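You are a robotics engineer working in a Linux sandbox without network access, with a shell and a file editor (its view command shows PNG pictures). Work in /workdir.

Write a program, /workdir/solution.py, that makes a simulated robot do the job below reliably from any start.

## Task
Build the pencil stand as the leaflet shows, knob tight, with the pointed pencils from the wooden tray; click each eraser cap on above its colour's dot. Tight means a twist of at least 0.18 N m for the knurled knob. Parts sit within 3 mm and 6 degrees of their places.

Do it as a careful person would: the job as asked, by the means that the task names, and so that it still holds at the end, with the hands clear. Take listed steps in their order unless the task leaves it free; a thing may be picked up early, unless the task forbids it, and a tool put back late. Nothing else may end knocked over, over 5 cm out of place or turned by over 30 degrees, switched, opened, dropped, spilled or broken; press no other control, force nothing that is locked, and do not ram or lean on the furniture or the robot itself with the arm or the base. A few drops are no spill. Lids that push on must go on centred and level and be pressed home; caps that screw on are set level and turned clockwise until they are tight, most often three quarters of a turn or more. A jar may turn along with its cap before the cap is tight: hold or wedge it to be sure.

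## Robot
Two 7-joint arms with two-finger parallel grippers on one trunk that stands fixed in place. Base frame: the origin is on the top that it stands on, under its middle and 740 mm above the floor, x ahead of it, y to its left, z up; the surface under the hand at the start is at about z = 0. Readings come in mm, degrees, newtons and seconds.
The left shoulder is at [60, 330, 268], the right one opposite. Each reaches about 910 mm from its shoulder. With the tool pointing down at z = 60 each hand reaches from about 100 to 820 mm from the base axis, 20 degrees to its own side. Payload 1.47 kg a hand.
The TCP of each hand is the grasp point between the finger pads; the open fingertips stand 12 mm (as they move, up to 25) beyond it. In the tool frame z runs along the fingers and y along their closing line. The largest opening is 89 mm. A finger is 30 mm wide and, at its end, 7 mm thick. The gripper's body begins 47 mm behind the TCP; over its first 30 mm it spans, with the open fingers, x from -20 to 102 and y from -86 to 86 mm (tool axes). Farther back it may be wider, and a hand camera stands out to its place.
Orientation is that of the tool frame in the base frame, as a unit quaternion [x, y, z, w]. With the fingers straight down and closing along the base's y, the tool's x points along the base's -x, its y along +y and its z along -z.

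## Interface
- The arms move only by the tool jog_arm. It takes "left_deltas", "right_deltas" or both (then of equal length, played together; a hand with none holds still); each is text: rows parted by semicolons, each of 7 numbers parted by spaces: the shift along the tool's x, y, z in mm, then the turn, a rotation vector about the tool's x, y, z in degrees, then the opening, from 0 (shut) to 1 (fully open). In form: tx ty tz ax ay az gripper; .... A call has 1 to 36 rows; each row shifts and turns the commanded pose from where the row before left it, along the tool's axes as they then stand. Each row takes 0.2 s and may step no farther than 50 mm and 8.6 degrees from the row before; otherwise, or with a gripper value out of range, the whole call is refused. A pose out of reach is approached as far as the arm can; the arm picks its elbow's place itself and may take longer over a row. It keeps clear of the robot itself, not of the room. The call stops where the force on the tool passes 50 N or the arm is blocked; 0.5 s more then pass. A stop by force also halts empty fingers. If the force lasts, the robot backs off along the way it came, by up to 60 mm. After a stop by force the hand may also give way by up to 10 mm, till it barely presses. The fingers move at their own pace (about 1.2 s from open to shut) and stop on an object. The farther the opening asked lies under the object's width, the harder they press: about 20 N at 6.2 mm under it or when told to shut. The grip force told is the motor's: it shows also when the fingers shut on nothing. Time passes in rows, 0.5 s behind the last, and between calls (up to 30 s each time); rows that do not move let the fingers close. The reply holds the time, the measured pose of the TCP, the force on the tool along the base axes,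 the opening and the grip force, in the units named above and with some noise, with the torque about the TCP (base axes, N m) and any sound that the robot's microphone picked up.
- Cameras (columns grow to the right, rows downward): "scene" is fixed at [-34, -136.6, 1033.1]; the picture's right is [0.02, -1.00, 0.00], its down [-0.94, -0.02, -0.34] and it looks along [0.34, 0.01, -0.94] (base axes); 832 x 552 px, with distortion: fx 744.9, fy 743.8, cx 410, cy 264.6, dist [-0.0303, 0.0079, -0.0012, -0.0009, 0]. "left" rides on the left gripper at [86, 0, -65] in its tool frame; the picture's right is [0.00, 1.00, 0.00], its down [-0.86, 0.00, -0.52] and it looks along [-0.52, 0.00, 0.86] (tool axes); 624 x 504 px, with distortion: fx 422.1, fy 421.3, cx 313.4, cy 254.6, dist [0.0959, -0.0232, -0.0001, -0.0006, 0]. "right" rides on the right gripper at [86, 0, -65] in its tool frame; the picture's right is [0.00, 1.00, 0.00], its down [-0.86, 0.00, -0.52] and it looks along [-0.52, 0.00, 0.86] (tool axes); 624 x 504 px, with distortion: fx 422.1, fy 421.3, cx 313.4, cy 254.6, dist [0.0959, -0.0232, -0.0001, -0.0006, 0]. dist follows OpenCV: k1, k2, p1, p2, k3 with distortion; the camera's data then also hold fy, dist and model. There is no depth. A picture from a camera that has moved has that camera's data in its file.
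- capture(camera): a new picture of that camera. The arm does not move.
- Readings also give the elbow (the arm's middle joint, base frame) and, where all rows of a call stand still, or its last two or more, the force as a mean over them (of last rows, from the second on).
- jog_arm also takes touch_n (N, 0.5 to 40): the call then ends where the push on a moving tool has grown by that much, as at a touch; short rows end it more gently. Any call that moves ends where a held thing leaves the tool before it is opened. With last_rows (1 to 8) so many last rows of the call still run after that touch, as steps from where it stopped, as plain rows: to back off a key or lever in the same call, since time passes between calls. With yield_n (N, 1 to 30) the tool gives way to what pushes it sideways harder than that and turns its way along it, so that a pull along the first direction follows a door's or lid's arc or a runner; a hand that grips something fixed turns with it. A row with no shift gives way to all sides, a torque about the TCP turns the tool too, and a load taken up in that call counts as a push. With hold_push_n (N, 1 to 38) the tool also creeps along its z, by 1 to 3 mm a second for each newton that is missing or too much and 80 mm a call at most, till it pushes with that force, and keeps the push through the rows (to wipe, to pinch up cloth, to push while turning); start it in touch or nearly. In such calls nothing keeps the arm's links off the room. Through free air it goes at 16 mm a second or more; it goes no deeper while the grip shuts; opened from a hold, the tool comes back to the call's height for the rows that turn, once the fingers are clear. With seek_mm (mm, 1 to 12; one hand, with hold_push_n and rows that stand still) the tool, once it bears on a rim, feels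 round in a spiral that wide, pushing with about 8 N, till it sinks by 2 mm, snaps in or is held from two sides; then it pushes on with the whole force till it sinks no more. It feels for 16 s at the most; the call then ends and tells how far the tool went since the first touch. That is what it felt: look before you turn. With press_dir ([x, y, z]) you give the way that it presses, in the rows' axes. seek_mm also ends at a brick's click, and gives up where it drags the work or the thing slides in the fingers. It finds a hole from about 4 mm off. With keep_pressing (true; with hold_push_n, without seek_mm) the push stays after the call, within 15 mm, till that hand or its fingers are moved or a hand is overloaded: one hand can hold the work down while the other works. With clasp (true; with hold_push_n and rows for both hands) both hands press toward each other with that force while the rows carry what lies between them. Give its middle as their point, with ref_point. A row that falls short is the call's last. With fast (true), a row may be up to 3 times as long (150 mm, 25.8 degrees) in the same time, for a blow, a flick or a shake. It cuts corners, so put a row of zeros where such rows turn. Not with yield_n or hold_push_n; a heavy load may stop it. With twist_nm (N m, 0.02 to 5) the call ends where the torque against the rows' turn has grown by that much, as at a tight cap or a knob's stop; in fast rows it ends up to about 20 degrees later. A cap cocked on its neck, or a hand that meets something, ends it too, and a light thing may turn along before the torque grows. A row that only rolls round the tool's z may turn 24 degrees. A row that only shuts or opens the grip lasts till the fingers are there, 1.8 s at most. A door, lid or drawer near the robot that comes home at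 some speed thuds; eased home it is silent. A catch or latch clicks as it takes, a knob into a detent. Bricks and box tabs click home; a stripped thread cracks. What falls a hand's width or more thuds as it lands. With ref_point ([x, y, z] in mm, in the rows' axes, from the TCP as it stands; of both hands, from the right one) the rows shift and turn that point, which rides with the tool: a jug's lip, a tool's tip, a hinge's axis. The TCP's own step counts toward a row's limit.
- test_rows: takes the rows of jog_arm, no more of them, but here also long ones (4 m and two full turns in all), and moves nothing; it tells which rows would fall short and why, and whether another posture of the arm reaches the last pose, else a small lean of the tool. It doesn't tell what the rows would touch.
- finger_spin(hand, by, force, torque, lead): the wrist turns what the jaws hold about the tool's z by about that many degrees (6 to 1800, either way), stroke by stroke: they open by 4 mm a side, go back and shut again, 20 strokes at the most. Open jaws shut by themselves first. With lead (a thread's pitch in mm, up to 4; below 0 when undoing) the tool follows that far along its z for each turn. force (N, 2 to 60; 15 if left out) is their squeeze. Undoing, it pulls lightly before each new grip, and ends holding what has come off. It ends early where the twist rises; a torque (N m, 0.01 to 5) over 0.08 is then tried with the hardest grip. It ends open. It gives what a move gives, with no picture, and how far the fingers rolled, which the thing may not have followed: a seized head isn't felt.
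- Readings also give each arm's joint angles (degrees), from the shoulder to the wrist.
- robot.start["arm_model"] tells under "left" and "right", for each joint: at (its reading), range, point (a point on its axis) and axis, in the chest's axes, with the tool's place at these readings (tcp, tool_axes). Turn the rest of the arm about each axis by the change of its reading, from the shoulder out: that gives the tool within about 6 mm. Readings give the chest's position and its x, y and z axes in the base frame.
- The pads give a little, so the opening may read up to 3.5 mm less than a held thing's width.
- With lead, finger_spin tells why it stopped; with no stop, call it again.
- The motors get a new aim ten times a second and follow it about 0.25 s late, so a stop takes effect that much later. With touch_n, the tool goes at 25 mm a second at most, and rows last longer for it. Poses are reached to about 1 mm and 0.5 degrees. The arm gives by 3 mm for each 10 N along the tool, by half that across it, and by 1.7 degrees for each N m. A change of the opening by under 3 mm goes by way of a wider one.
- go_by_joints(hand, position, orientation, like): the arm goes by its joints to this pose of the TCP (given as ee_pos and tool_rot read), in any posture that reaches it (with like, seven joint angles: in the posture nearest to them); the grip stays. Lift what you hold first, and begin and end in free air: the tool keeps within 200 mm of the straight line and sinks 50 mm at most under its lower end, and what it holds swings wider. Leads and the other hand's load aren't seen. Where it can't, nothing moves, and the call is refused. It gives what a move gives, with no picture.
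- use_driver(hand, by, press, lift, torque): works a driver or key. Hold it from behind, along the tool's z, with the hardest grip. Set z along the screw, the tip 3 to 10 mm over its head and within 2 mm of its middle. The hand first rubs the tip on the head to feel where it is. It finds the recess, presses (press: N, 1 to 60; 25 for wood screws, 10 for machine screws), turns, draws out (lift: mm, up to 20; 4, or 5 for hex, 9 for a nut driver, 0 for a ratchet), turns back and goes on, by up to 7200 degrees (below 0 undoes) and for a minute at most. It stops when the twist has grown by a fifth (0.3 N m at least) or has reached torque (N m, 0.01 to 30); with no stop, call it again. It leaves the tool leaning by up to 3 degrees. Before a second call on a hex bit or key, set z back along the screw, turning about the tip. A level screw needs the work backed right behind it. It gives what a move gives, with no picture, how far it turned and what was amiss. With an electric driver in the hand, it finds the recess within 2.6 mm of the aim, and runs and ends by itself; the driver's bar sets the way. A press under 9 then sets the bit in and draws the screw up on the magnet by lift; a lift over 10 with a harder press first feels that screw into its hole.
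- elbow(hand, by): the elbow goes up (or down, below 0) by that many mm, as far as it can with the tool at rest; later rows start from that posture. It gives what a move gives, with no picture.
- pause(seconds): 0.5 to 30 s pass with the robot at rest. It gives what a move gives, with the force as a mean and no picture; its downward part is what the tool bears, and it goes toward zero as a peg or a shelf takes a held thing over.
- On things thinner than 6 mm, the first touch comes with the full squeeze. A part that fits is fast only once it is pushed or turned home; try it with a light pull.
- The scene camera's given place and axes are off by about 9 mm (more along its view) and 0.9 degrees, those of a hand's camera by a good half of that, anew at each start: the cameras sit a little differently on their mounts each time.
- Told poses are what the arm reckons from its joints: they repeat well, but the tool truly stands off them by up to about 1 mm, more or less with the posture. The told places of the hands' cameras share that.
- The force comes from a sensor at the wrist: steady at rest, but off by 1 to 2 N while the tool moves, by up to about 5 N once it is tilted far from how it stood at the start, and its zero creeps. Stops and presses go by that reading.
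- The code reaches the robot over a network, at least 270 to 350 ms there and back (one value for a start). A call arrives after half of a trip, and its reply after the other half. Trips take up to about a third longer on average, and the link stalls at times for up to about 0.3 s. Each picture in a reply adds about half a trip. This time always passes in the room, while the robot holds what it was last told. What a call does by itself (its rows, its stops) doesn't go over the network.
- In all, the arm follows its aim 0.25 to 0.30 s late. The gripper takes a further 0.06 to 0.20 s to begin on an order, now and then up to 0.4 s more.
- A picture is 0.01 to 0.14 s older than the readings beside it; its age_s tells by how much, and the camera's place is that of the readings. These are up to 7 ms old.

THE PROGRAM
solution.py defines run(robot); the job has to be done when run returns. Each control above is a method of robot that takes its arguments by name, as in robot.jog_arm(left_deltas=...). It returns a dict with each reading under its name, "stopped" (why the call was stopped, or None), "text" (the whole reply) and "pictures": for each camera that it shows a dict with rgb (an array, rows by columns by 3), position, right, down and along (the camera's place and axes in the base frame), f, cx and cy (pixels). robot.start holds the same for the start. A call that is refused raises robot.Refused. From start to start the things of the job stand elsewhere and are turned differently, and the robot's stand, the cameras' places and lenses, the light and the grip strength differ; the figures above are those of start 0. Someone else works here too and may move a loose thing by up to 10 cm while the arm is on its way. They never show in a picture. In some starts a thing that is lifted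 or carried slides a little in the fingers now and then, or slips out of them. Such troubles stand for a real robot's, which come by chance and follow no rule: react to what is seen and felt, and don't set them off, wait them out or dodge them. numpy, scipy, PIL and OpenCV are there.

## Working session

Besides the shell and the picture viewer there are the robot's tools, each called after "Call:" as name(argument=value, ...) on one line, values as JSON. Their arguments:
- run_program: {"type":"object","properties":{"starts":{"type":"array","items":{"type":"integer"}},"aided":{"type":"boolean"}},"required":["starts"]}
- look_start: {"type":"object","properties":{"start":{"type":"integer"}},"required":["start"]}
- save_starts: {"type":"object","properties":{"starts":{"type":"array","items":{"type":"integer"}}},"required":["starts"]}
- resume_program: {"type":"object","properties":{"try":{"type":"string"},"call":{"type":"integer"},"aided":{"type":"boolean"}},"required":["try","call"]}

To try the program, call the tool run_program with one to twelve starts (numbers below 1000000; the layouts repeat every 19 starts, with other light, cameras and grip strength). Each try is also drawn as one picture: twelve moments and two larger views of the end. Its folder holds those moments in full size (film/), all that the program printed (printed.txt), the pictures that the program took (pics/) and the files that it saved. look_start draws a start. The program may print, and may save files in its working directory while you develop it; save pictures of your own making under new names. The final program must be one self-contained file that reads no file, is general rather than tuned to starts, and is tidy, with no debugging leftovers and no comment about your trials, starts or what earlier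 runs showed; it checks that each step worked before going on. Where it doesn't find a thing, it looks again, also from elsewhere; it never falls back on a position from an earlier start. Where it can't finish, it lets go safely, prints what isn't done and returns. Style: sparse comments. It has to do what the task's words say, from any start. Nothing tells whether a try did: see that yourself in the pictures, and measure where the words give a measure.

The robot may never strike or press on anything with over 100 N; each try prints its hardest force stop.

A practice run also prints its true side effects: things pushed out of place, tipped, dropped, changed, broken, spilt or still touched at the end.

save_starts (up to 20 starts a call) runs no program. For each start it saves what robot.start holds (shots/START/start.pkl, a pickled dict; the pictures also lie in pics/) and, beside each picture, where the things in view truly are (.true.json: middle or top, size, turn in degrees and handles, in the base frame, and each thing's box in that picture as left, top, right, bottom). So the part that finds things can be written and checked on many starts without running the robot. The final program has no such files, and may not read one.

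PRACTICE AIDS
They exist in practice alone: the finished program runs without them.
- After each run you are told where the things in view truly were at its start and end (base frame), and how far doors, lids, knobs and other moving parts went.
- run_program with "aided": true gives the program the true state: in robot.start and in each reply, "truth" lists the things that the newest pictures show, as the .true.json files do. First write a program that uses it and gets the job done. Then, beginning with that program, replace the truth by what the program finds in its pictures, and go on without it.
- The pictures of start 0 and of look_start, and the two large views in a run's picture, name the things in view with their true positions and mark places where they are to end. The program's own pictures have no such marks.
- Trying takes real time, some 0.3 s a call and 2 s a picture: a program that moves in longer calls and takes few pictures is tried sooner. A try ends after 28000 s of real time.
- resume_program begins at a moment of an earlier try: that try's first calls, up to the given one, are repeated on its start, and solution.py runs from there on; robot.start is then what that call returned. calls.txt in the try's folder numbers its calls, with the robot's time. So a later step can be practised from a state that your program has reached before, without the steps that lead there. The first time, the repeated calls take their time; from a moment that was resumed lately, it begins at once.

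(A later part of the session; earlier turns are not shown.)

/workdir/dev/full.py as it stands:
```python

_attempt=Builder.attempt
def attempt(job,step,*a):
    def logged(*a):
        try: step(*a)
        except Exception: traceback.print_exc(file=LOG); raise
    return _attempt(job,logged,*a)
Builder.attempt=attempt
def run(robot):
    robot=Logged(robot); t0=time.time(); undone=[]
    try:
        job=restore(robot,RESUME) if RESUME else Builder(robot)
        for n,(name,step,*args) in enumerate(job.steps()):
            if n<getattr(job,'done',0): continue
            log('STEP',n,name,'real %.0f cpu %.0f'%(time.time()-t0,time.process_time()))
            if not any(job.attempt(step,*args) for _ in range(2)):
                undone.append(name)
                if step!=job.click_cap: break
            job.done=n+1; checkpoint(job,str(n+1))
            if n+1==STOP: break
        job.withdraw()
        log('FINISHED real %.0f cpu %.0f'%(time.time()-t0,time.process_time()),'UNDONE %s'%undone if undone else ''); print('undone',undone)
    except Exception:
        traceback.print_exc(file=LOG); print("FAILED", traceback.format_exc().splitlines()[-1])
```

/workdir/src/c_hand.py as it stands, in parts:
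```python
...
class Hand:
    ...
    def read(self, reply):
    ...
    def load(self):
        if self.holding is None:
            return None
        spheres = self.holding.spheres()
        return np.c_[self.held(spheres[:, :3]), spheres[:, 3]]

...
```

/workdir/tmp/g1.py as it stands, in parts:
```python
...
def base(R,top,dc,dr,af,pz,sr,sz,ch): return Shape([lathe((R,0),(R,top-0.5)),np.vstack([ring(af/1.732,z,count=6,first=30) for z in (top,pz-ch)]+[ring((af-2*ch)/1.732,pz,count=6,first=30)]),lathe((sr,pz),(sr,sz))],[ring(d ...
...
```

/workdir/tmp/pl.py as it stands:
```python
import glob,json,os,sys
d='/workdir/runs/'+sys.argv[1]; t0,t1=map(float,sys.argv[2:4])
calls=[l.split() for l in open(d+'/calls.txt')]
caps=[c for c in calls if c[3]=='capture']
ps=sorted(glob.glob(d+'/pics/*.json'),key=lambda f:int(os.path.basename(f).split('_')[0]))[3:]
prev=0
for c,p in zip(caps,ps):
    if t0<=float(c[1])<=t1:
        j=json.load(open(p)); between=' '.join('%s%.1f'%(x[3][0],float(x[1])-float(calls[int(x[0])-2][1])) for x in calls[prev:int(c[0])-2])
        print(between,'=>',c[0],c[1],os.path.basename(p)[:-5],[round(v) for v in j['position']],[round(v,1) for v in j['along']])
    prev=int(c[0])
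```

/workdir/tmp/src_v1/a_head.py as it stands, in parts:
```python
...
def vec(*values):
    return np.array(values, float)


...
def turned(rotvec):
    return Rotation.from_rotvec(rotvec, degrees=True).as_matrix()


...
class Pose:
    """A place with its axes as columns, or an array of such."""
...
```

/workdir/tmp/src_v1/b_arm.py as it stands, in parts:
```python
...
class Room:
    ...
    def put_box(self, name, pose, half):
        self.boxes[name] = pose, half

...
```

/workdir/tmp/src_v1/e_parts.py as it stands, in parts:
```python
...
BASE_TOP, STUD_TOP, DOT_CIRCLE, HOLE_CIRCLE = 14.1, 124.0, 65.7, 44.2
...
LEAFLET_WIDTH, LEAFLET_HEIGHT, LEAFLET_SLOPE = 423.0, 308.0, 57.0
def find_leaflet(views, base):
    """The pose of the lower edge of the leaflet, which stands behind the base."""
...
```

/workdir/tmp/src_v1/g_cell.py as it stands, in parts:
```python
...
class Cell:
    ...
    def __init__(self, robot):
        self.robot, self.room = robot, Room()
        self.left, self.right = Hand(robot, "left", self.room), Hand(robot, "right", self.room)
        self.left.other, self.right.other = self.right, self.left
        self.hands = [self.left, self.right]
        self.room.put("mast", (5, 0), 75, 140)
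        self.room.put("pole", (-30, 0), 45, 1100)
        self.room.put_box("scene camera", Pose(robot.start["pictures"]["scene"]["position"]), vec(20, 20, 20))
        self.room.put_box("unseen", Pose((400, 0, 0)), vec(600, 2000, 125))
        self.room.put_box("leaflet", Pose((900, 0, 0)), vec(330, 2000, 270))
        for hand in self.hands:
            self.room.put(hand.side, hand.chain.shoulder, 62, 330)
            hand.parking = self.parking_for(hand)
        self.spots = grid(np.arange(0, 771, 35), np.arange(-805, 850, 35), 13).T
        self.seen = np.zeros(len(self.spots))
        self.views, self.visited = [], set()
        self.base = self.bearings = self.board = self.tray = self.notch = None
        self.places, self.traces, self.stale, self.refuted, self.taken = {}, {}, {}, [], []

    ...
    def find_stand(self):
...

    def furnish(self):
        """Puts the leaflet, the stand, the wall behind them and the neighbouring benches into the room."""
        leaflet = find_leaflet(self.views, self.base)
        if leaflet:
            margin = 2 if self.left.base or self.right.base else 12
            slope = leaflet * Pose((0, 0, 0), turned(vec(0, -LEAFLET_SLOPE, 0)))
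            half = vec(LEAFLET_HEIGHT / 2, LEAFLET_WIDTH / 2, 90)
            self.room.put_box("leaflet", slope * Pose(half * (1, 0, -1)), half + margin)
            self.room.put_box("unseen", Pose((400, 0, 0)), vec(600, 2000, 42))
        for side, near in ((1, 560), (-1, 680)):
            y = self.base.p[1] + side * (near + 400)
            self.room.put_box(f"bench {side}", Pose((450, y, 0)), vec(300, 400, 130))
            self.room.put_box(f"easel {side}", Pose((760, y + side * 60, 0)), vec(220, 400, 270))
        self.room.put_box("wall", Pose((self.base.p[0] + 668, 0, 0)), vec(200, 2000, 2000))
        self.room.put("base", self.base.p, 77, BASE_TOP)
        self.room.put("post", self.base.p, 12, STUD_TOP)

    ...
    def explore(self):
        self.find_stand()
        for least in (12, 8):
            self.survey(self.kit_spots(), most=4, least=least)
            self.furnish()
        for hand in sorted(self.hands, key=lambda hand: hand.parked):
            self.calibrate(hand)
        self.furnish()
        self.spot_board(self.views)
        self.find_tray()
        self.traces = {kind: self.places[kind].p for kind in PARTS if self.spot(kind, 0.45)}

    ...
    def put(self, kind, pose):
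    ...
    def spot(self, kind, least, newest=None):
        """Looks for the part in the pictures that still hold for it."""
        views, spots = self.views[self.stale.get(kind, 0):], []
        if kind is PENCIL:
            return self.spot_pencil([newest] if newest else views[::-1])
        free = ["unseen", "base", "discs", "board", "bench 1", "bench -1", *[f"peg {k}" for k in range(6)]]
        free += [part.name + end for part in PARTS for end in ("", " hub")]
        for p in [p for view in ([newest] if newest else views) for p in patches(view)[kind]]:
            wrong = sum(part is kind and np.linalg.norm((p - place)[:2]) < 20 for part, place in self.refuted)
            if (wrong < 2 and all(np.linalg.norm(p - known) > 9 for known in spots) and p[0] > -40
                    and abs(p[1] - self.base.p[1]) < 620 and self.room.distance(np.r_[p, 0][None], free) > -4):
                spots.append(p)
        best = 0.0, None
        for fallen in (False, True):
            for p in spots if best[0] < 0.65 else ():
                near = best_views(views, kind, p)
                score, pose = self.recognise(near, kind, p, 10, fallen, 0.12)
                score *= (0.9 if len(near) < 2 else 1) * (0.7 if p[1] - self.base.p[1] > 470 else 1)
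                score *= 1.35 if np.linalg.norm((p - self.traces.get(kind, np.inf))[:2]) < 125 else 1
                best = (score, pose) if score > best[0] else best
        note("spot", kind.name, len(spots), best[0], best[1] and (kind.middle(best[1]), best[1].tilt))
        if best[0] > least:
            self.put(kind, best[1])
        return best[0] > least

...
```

```bash
cd /workdir && python3 tmp/zones.py -1 && cp tmp/a.png tmp/zr.png && python3 tmp/zones.py 1 && cp tmp/a.png tmp/zl.png; cat final.sh mk.sh; cat tmp/probe_head.py
```

```text
[(0, (320, -95)), (1, (270, -345)), (2, (320, 105)), (3, (270, 155)), (4, (320, -96)), (5, (320, 5)), (6, (319, 106)), (7, (319, -295)), (8, (320, -96)), (9, (320, 205)), (10, (320, -95)), (11, (270, 205)), (12, (321, 204)), (13, (270, 155)), (14, (320, 305)), (15, (320, 105)), (16, (320, -194)), (17, (271, -44)), (18, (320, 5))]
[(0, (320, -95)), (1, (270, -345)), (2, (320, 105)), (3, (270, 155)), (4, (320, -96)), (5, (320, 5)), (6, (319, 106)), (7, (319, -295)), (8, (320, -96)), (9, (320, 205)), (10, (320, -95)), (11, (270, 205)), (12, (321, 204)), (13, (270, 155)), (14, (320, 305)), (15, (320, 105)), (16, (320, -194)), (17, (271, -44)), (18, (320, 5))]
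#!/bin/bash
cd /workdir
cat src/[a-z]_*.py | grep -vE '^\s*(note|truth)\(' > solution.py
python3 -m py_compile solution.py && ! grep -nE '\b(note|truth)\b' solution.py; wc -l solution.py; md5sum solution.py
#!/bin/bash
# mk.sh [checkpoint] [stop]
cd /workdir; printf "\nRESUME='%s'; STOP=%s\n" "$1" "${2:-99}" > tmp/opt.py; ./build.sh dev/rec.py tmp/opt.py dev/full.py
import numpy as np, pickle
from scipy.spatial.transform import Rotation as R
np.set_printoptions(precision=1,suppress=True,linewidth=200)
def show(robot,tag):
    r=robot.pause(seconds=0.5)
    p=np.array(r['left_ee_pos']); A=R.from_quat(r['left_tool_rot']).as_matrix()
    out=[(np.array(t['centre'])-p)@A for t in robot.capture(camera='left').get('truth') or [] if 'pencil' in t['name'] and np.linalg.norm(np.array(t['centre'])-p)<115]
    print(tag,r['time_s'],'tcp',p,'gap',r['left_finger_gap'],r['left_joint angles'],'mid in tool',out[-1:])
x=np.array([0.5,-0.5,-0.7071]); z=np.array([-0.5,0.5,-0.7071]); A1=np.c_[x,np.cross(z,x),z]
def go(robot,p,A,like):
    r=robot.go_by_joints(hand='left',position=list(map(float,p)),orientation=R.from_matrix(A).as_quat().tolist(),like=list(map(float,like)))
    print('  ',r['time_s'],r['stopped'],[l for l in r['text'].split('\n') if not l.startswith(('time','left_','right_','chest'))])
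```

View /workdir/tmp/zr.png

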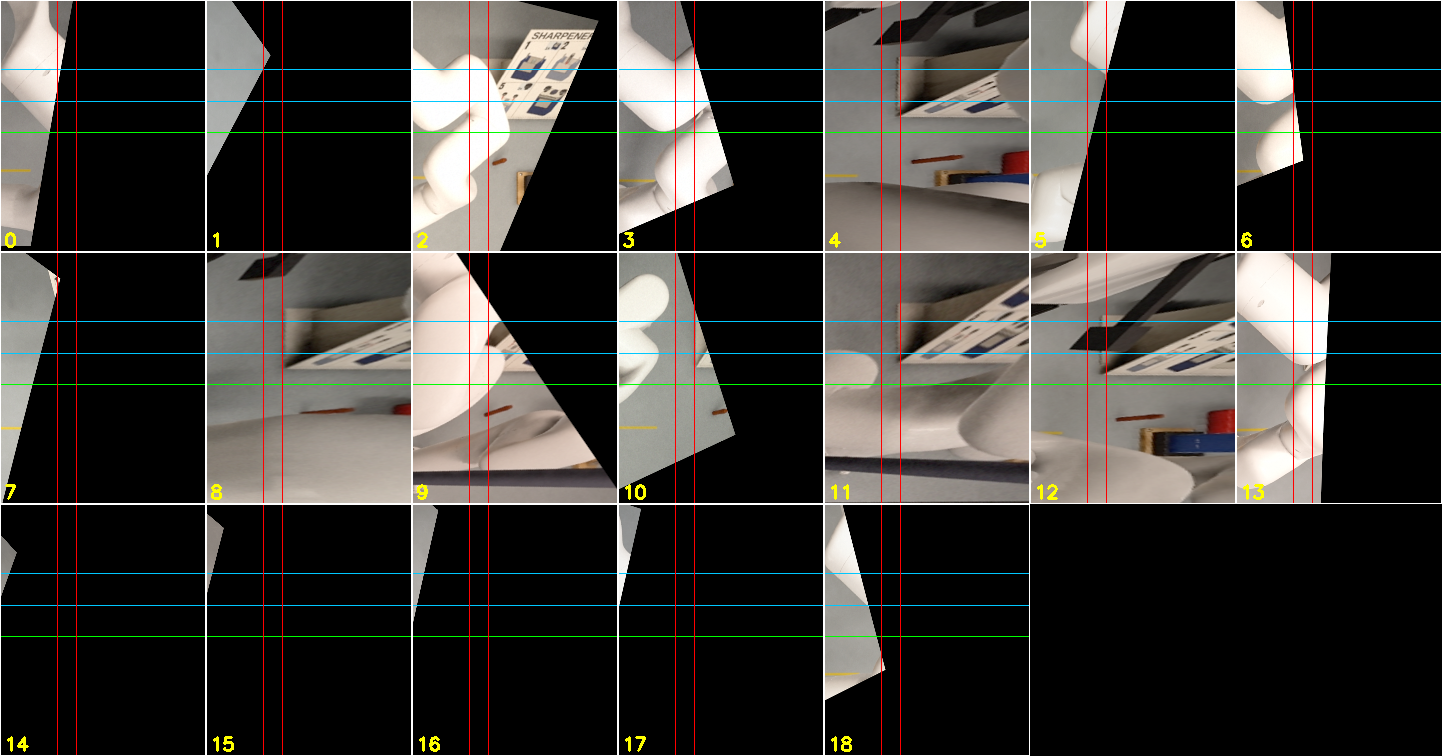

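View /workdir/shots/14/pics/000_scene.png

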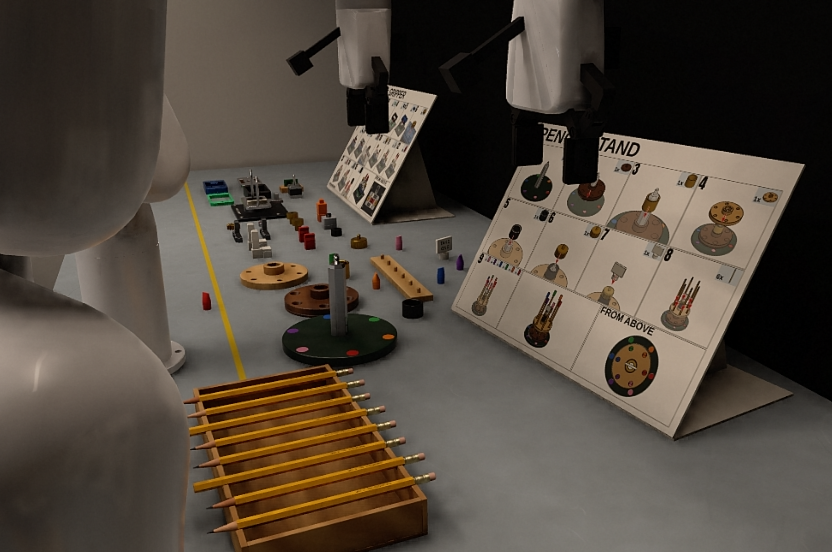

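```bash
cd /workdir && ls shots/14/pics shots/1/pics; python3 -c "
import json,glob
for k in (14,12,1,7):
    f=glob.glob(f'shots/{k}/pics/*scene.true.json')[0]
    j=json.load(open(f))
    print(k)
    for t in (j if isinstance(j,list) else j.get('things',j)):
        if 'pencil' not in t['name'] and 'cap' not in t['name']: print('  ',{k:v for k,v in t.items() if k!='box'})
"
```

```text
shots/1/pics:
000_left.json
000_left.png
000_left.true.json
000_right.json
000_right.png
000_right.true.json
000_scene.json
000_scene.png
000_scene.true.json

shots/14/pics:
000_left.json
000_left.png
000_left.true.json
000_right.json
000_right.png
000_right.true.json
000_scene.json
000_scene.png
000_scene.true.json
14
   {'name': 'socket disc', 'centre': [330.0, 459.0, 14.0], 'size': [111.0, 112.0, 28.0], 'yaw': -97.0, 'tilt': 0, 'foot_top_z': [0.0, 28.0]}
   {'name': 'brass spacer', 'centre': [388.0, 575.0, 13.0], 'size': [31.0, 29.0, 26.0], 'yaw': -91.0, 'tilt': 0, 'foot_top_z': [0.0, 26.0]}
   {'name': 'guide disc', 'centre': [282.0, 607.0, 13.0], 'size': [111.0, 112.0, 26.0], 'yaw': -87.0, 'tilt': 0, 'foot_top_z': [0.0, 26.0]}
   {'name': 'top collar', 'centre': [444.0, 368.0, 10.0], 'size': [31.0, 29.0, 20.0], 'yaw': 40.0, 'tilt': 0, 'foot_top_z': [0.0, 20.0]}
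   {'name': 'knurled knob', 'centre': [466.0, 742.0, 13.0], 'size': [32.0, 31.0, 25.0], 'yaw': -110.0, 'tilt': 0, 'foot_top_z': [0.0, 25.0]}
   {'name': 'small sign', 'centre': [588.0, 611.0, 20.0], 'size': [38.0, 18.0, 39.0], 'yaw': 24.0, 'tilt': 0, 'foot_top_z': [0.0, 39.0]}
12
   {'name': 'socket disc', 'centre': [219.0, 372.0, 14.0], 'size': [111.0, 112.0, 28.0], 'yaw': 177.0, 'tilt': 0, 'foot_top_z': [0.0, 28.0]}
   {'name': 'brass spacer', 'centre': [652.0, 489.0, 13.0], 'size': [31.0, 29.0, 26.0], 'yaw': 151.0, 'tilt': 0, 'foot_top_z': [0.0, 26.0]}
   {'name': 'guide disc', 'centre': [285.0, 510.0, 13.0], 'size': [111.0, 112.0, 26.0], 'yaw': -90.0, 'tilt': 0, 'foot_top_z': [0.0, 26.0]}
   {'name': 'top collar', 'centre': [441.0, 232.0, 10.0], 'size': [31.0, 29.0, 20.0], 'yaw': 16.0, 'tilt': 0, 'foot_top_z': [0.0, 20.0]}
   {'name': 'knurled knob', 'centre': [483.0, 163.0, 13.0], 'size': [32.0, 31.0, 25.0], 'yaw': 124.0, 'tilt': 0, 'foot_top_z': [0.0, 25.0]}
   {'name': 'small sign', 'centre': [116.0, 509.0, 20.0], 'size': [38.0, 18.0, 39.0], 'yaw': -152.0, 'tilt': 0, 'foot_top_z': [0.0, 39.0]}
1
   {'name': 'socket disc', 'centre': [199.0, -188.0, 14.0], 'size': [111.0, 112.0, 28.0], 'yaw': -85.0, 'tilt': 0, 'foot_top_z': [0.0, 28.0]}
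   {'name': 'brass spacer', 'centre': [268.0, -38.0, 13.0], 'size': [31.0, 29.0, 26.0], 'yaw': 79.0, 'tilt': 0, 'foot_top_z': [0.0, 26.0]}
   {'name': 'guide disc', 'centre': [39.0, -147.0, 13.0], 'size': [111.0, 112.0, 26.0], 'yaw': 23.0, 'tilt': 0, 'foot_top_z': [0.0, 26.0]}
   {'name': 'top collar', 'centre': [429.0, -321.0, 10.0], 'size': [31.0, 29.0, 20.0], 'yaw': 108.0, 'tilt': 0, 'foot_top_z': [0.0, 20.0]}
   {'name': 'knurled knob', 'centre': [364.0, 62.0, 13.0], 'size': [32.0, 31.0, 25.0], 'yaw': 65.0, 'tilt': 0, 'foot_top_z': [0.0, 25.0]}
   {'name': 'small sign', 'centre': [320.0, -44.0, 20.0], 'size': [38.0, 18.0, 39.0], 'yaw': 57.0, 'tilt': 0, 'foot_top_z': [0.0, 39.0]}
7
   {'name': 'brass spacer', 'centre': [408.0, -491.0, 13.0], 'size': [31.0, 29.0, 26.0], 'yaw': -102.0, 'tilt': 0, 'foot_top_z': [0.0, 26.0]}
   {'name': 'guide disc', 'centre': [286.0, 0.0, 13.0], 'size': [111.0, 112.0, 26.0], 'yaw': 6.0, 'tilt': 0, 'foot_top_z': [0.0, 26.0]}
   {'name': 'top collar', 'centre': [202.0, -344.0, 10.0], 'size': [31.0, 29.0, 20.0], 'yaw': 104.0, 'tilt': 0, 'foot_top_z': [0.0, 20.0]}
   {'name': 'knurled knob', 'centre': [396.0, 52.0, 13.0], 'size': [32.0, 31.0, 25.0], 'yaw': 33.0, 'tilt': 0, 'foot_top_z': [0.0, 25.0]}
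   {'name': 'small sign', 'centre': [473.0, 146.0, 20.0], 'size': [38.0, 18.0, 39.0], 'yaw': 148.0, 'tilt': 0, 'foot_top_z': [0.0, 39.0]}
```

View /workdir/tmp/zl.png

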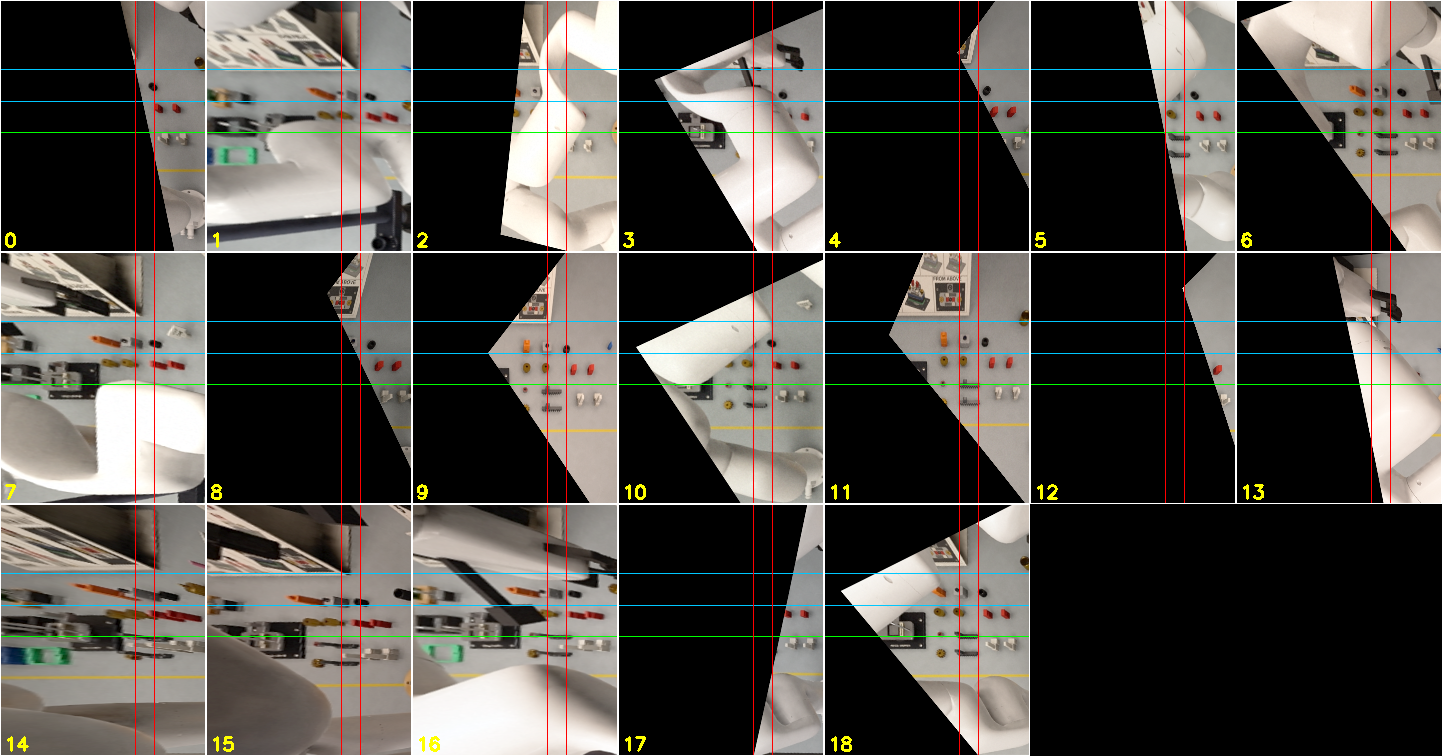

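View /workdir/shots/12/pics/000_scene.png

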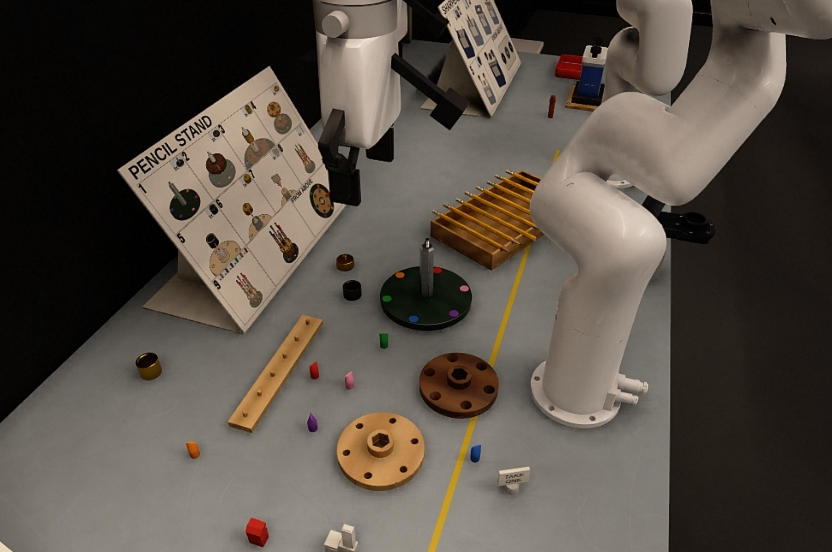

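```bash
cd /workdir && cp -r src tmp/src_v2 && python3 - <<'E'
p='src/g_cell.py'; s=open(p).read()
old=s[s.index('    def furnish(self):'):s.index('        self.room.put("base", self.base.p, 77, BASE_TOP)')]
new='''    def put_leaflet(self, name, foot, margin):
        slope = foot * Pose((0, 0, 0), turned(vec(0, -LEAFLET_SLOPE, 0)))
        half = vec(LEAFLET_HEIGHT / 2, LEAFLET_WIDTH / 2, 90)
        self.room.put_box(name, slope * Pose(half * (1, 0, -1)), half + margin)

    def fence(self):
        """Keeps the arms out of the workplaces on both sides of the stand and off the wall behind it."""
        self.room.put_box("left bench", Pose(self.base.p + vec(130, 960, 0)), vec(300, 400, 130))
        self.room.put_box("right bench", Pose(self.base.p + vec(70, -1090, 0)), vec(360, 400, 190))
        self.put_leaflet("left leaflet", Pose(self.base.p + vec(200, 780, 0)), 30)
        self.put_leaflet("right leaflet", Pose(self.base.p + vec(45, -950, 0)), 30)
        self.room.put_box("wall", Pose((self.base.p[0] + 668, 0, 0)), vec(200, 2000, 2000))

    def furnish(self):
        """Puts the leaflet and the stand into the room."""
        leaflet = find_leaflet(self.views, self.base)
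        if leaflet:
            self.put_leaflet("leaflet", leaflet, 2 if self.left.base or self.right.base else 12)
            self.room.put_box("unseen", Pose((400, 0, 0)), vec(600, 2000, 42))
'''
s=s.replace(old,new)
s=s.replace('''        self.find_stand()
        for least''','''        self.find_stand()
        self.fence()
        for least''')
s=s.replace('"bench 1", "bench -1"','"left bench", "right bench"')
s=s.replace('''        for hand in self.hands:
            self.room.put(hand.side''','''        self.room.put_box("right leaflet", Pose((800, -920, 0)), vec(350, 500, 270))
        for hand in self.hands:
            self.room.put(hand.side''')
open(p,'w').write(s)
E
grep -n "bench\|easel" src/*.py dev/*.py; sed -n 1,200p dev/rec.py; cat dev/full.py; cat sm.py | head -60
```

```text
src/g_cell.py:152:        self.room.put_box("left bench", Pose(self.base.p + vec(130, 960, 0)), vec(300, 400, 130))
src/g_cell.py:153:        self.room.put_box("right bench", Pose(self.base.p + vec(70, -1090, 0)), vec(360, 400, 190))
src/g_cell.py:283:        free = ["unseen", "base", "discs", "board", "left bench", "right bench", *[f"peg {k}" for k in range(6)]]

import pickle, traceback, time, os
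COUNT=[0]; TAG=['']; LOG=open('log.txt','w'); CALLS=[0]; LAST={}
np.set_printoptions(precision=2,suppress=True,linewidth=200,legacy='1.25')
def log(*a): print(*a,file=LOG,flush=True)
def _caller():
    return [f.name for f in traceback.extract_stack()[:-2] if f.filename.endswith('solution.py') and f.name not in ('run','_look','call','jog','reach','_run') and f.name[0]!='<']
def _look(h):
    h.read(h.robot.pause(seconds=0.5))
    r=h.robot.capture(camera=h.side)
    COUNT[0]+=1
    tag=TAG[0] or (_caller() or ['x'])[-1]
    held=getattr(h,'held',None)
    pickle.dump(dict(pic=r['pictures'][h.side],side=h.side,tcp=h.now.p,tool=h.now.axes,gap=h.gap,q=h.q,mount=h.mount,truth=r.get('truth'),call=CALLS[0],new=1,held=held and (held.p,held.axes)),open('v_%03d_%s.pkl'%(COUNT[0],tag),'wb'))
    log('   view',COUNT[0],tag,'call',CALLS[0]); LAST['truth']=r.get('truth')
    v=View(r['pictures'][h.side],h); v.number=COUNT[0]
    return v
Hand.look=_look
class Done(BaseException): pass
class Logged:
    def __init__(s,r,replay=None,upto=10**9):
        s._r=r; s.tape=None; s.upto=upto; s.out=open('rec.pkl','wb')
        s.Refused=r.Refused if r else type('Refused',(Exception,),{})
        if replay: s.tape=open(replay+'/rec.pkl','rb'); s.start=pickle.load(s.tape)
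        else: s.start=r.start
        pickle.dump(s.start,s.out)
    def __getattr__(s,name):
        def call(**k):
            side=k.get('hand') or k.get('camera') or ('left' if 'left_deltas' in k else 'right' if 'right_deltas' in k else LAST.get('side','left')); LAST['side']=side
            short={a:(np.round(v,1).tolist() if isinstance(v,list) else v if not a.endswith('deltas') else '%dx[%s]'%(v.count(';')+1,' '.join('%g'%round(float(x),2) for x in v.split(';')[0].split()))) for a,v in k.items() if a not in('hand','orientation')}
            if s.tape and CALLS[0]<s.upto:
                try: n,r=pickle.load(s.tape)
                except EOFError: raise Done()
                if n!=name: log('REPLAY MISMATCH',CALLS[0],n,name); print('REPLAY MISMATCH',CALLS[0],n,name); raise Done()
            elif s._r is None: raise Done()
            else:
                try: r=getattr(s._r,name)(**k)
                except s.Refused as e: r=str(e)
            pickle.dump((name,r),s.out); s.out.flush()
            if isinstance(r,str): log('REFUSED',name,side,short,r); raise s.Refused(r)
            CALLS[0]+=1
            if name not in ('capture','test_rows','pause'):
                extra=(r.get('stopped') or '').replace('the force on the tool changed by as much as was asked','TOUCH').split('; the commanded pose')[0]
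                for l in r['text'].split('\n'):
                    if not l.startswith(('time_s','left_','right_','chest','stopped')) and 'joints allow' not in l: extra+=' | '+l
                log(CALLS[0],'%.0fs'%r['time_s'],'/'.join(_caller()[-2:]),side[0],*([short['position'],np.round(short.get('like',[])).astype(int).tolist()] if name=='go_by_joints' else [(name if name!='jog_arm' else '')+str(short).replace("'",'').replace('left_deltas: ','').replace('right_deltas: ','')]),'->',np.round(r[side+'_ee_pos'],1).tolist(),'F',r[side+'_wrist_force'],'Tz',r[side+'_wrist_torque'][2],'gap',r[side+'_finger_gap'],extra)
            return r
        return call
def note(*a): log('  #',*[round(float(v),2) if isinstance(v,(float,np.floating)) else v for v in a])
class _P(pickle.Pickler):
    def persistent_id(s,o):
        if isinstance(o,Logged): return ('robot',)
        if isinstance(o,Kind): return ('kind',o.name)
        if isinstance(o,type) and globals().get(o.__name__) is o: return ('class',o.__name__)
def checkpoint(job,name):
    job.calls=CALLS[0]
    with open('cp_%s.pkl'%name,'wb') as f: _P(f).dump(job)
    log('CHECKPOINT',name,CALLS[0])
def restore(robot,path):
    class U(pickle.Unpickler):
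        def persistent_load(s,i):
            return robot if i[0]=='robot' else globals()[i[1]] if i[0]=='class' else [k for k in PARTS+[PENCIL] if k.name==i[1]][0]
    job=U(open(path,'rb')).load()
    for h in job.hands: h.__dict__.setdefault('trail',[])
    if not hasattr(job,'traces'): job.traces={k:p.p for k,p in job.places.items()}; job.spots=grid(np.arange(0, 771, 35), np.arange(-805, 850, 35), 13).T; job.seen=np.zeros(len(job.spots)); job.room.put_box('wall', Pose((job.base.p[0] + 668, 0, 0)), vec(200, 2000, 2000))
    CALLS[0]=getattr(job,'calls',280); return job
def truth(tag,kind,pose,hand=None):
    word={'knob':'knob','sign':'sign','pencil':'pointed'}.get(kind.name,'cap' if kind in CAPS else kind.name)
    c=[t for t in LAST.get('truth') or [] if word in t['name']]
    if c:
        m=kind.middle(pose); t=min(c,key=lambda t:np.linalg.norm(t['centre']-m)); d=t['centre']-m
        log('   TRUE',tag,kind.name,t['centre'],'yaw',t['yaw'],'tilt',t['tilt'],'err',np.round(d,1),*(['tool',np.round(d@hand.now.axes,1),'SLIP' if np.linalg.norm(d)>2 else ''] if hand else []))

_attempt=Builder.attempt
def attempt(job,step,*a):
    def logged(*a):
        try: step(*a)
        except Exception: traceback.print_exc(file=LOG); raise
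    return _attempt(job,logged,*a)
Builder.attempt=attempt
def run(robot):
    robot=Logged(robot); t0=time.time(); undone=[]
    try:
        job=restore(robot,RESUME) if RESUME else Builder(robot)
        for n,(name,step,*args) in enumerate(job.steps()):
            if n<getattr(job,'done',0): continue
            log('STEP',n,name,'real %.0f cpu %.0f'%(time.time()-t0,time.process_time()))
            if not any(job.attempt(step,*args) for _ in range(2)):
                undone.append(name)
                if step!=job.click_cap: break
            job.done=n+1; checkpoint(job,str(n+1))
            if n+1==STOP: break
        job.withdraw()
        log('FINISHED real %.0f cpu %.0f'%(time.time()-t0,time.process_time()),'UNDONE %s'%undone if undone else ''); print('undone',undone)
    except Exception:
        traceback.print_exc(file=LOG); print("FAILED", traceback.format_exc().splitlines()[-1])
# sm.py run-glob : one line of events for each run
import sys,glob,re
for d in sorted(glob.glob('/workdir/runs/'+sys.argv[1]),key=lambda d:(d.split('/')[-1][:3],int(d.split('start')[-1]))):
    try: L=open(d+'/log.txt').read().split('\n')
    except OSError: print(d,'no log'); continue
    out=[]; step=None; ev=[]; n={}
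    def flush():
        extra=[f'{k}x{v}' for k,v in n.items() if v>{'lowered':1,'sunk':2,'gripped':1,'check':1,'inspect':1,'survey':0 if step!='0' else 99,'top':1 if int(step)<14 else 1}[k]]
        if ev or extra: out.append(f'[{step}: '+' '.join(ev+extra)+']')
    for l in L:
        m=re.match(r'STEP (\d+)',l)
        if m:
            if step is not None: flush()
            step=m[1]; ev=[]; n={}; continue
        for k,w in (('lowered','# lowered'),('sunk','# sunk'),('gripped','# gripped'),('check','# check'),('inspect','# sight .* 1 0'),('survey','view \\d+ survey'),('top','# top')):
            if re.search(w,l): n[k]=n.get(k,0)+1
        if 'SLIP' in l and ('purple' in l or 'pink' in l or 'pencil' in l and 'tilt 90' in l): continue
        for w in ('DROPPED','PUT DOWN','REFUSED','SLIP','meet','thud','crack','blocked','passed 50','short','Trouble:','Blocked:'):
            if w in l and not l.startswith(('  File','    ')): ev.append(w.replace(' ','_'))
        if re.search('# plan.*(Clearing|Notch|None)',l): ev.append('relay')
    if step is not None: flush()
    last=[l for l in L if l.strip()][-1]
    t=[m[1] for l in L for m in [re.match(r'\d+ (\d+)s',l)] if m][-1:]
    print(d.split('/')[-1],t,' '.join(out),'=>',last[:90] if last.startswith(('FINISHED','Trouble','Blocked','__')) or 'Error' in last or 'Trouble' in last else 'CUT at %s'%step)
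```

```bash
cd /workdir && python3 tmp/pl.py 041_start19002 0 330; cat runs/041_start19002/printed.txt | tail -50
```

```text
g-1298.8 g2.1 g2.1 g1.8 => 6 10.2 007_right [344, -97, 444] [0.0, -0.0, -1.0]
g2.8 g2.6 => 10 17.2 012_right [187, 62, 452] [0.1, 0.3, -1.0]
g3.2 g2.1 g2.9 g1.3 g2.5 g2.5 => 18 33.3 023_left [295, 644, 452] [-0.0, -0.3, -1.0]
g3.0 => 21 37.9 027_left [454, 605, 452] [0.2, -0.2, -1.0]
g2.0 g2.5 => 25 44.0 032_left [443, 41, 452] [-0.2, -0.2, -1.0]
g3.4 => 28 49.1 036_left [192, 104, 218] [0.5, -0.0, -0.9]
g1.9 => 31 52.7 039_left [310, 91, 267] [0.0, 0.0, -1.0]
g3.3 => 34 57.7 043_left [444, -26, 171] [-0.5, 0.5, -0.6]
g2.6 => 37 62.0 047_left [420, 166, 291] [-0.3, -0.2, -0.9]
g2.4 => 40 66.1 050_left [275, 245, 202] [0.2, -0.6, -0.8]
g2.5 g1.9 g2.7 g2.9 g2.7 g3.3 => 48 83.8 061_right [354, -11, 216] [-0.1, 0.5, -0.9]
g2.0 => 51 87.4 064_right [335, 106, 264] [-0.0, -0.0, -1.0]
g3.2 => 54 92.2 068_right [414, 266, 168] [-0.4, -0.7, -0.6]
g2.8 => 57 96.7 072_right [235, 193, 288] [0.3, -0.3, -0.9]
g2.1 => 60 100.5 076_right [183, 68, 199] [0.6, 0.2, -0.8]
g5.5 => 63 107.7 080_right [168, -97, 393] [0.2, -0.1, -1.0]
g32.2 => 66 141.6 084_right [201, 123, 202] [0.3, 0.6, -0.7]
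j2.2 g2.2 g2.1 g2.2 g2.2 => 73 154.2 092_right [393, 243, 104] [-0.9, 0.2, -0.4]
j1.4 j3.0 j1.9 j1.6 => 79 163.8 099_right [394, 242, 105] [-0.9, 0.2, -0.4]
g1.9 g2.0 => 83 169.4 104_right [399, 184, 197] [-0.6, -0.6, -0.4]
j1.2 j1.1 j8.0 j1.9 j1.4 j1.9 => 91 186.5 113_right [400, 184, 186] [-0.6, -0.6, -0.4]
j2.5 g2.9 => 95 193.6 118_right [569, -81, 155] [-0.6, 0.3, -0.7]
j2.1 g2.0 => 99 199.4 122_right [530, 28, 161] [-0.4, -0.3, -0.9]
j1.4 j2.9 j1.8 j1.5 => 105 208.6 129_right [529, 28, 161] [-0.4, -0.3, -0.9]
g2.5 g2.1 => 109 214.9 134_right [365, 180, 254] [-0.3, -0.4, -0.9]
j1.4 j1.0 j7.3 j2.2 j1.7 => 116 230.2 142_right [363, 180, 242] [-0.3, -0.4, -0.9]
g2.7 g2.8 g2.2 g2.4 g1.7 => 123 243.7 150_left [278, 582, 202] [0.2, -0.6, -0.7]
j3.0 g2.3 => 127 250.7 154_left [407, 438, 160] [-0.5, -0.1, -0.9]
j1.4 j2.9 j1.8 j1.5 => 133 259.9 161_left [406, 438, 161] [-0.5, -0.1, -0.9]
g2.3 g2.2 => 137 266.0 165_left [396, 63, 253] [-0.4, 0.3, -0.9]
j2.0 j1.1 j5.2 j1.7 j1.4 => 144 279.1 173_left [395, 61, 242] [-0.4, 0.3, -0.9]
j2.7 g1.3 g2.1 => 149 286.9 179_left [596, 541, 153] [0.0, -0.7, -0.7]
j2.2 g2.2 => 153 293.0 183_left [677, 435, 151] [-0.5, -0.1, -0.9]
j1.4 j2.7 j1.8 j1.5 => 159 302.0 190_left [677, 435, 151] [-0.5, -0.1, -0.9]
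g2.4 g2.6 => 163 308.7 194_left [382, 44, 244] [-0.4, 0.4, -0.9]
j1.2 j1.1 j3.5 j2.4 j1.2 => 170 319.8 202_left [381, 45, 232] [-0.4, 0.4, -0.9]
j2.6 g2.2 => 174 326.3 206_left [332, -134, 156] [0.3, 0.6, -0.7]
The pencil stand is built.
```

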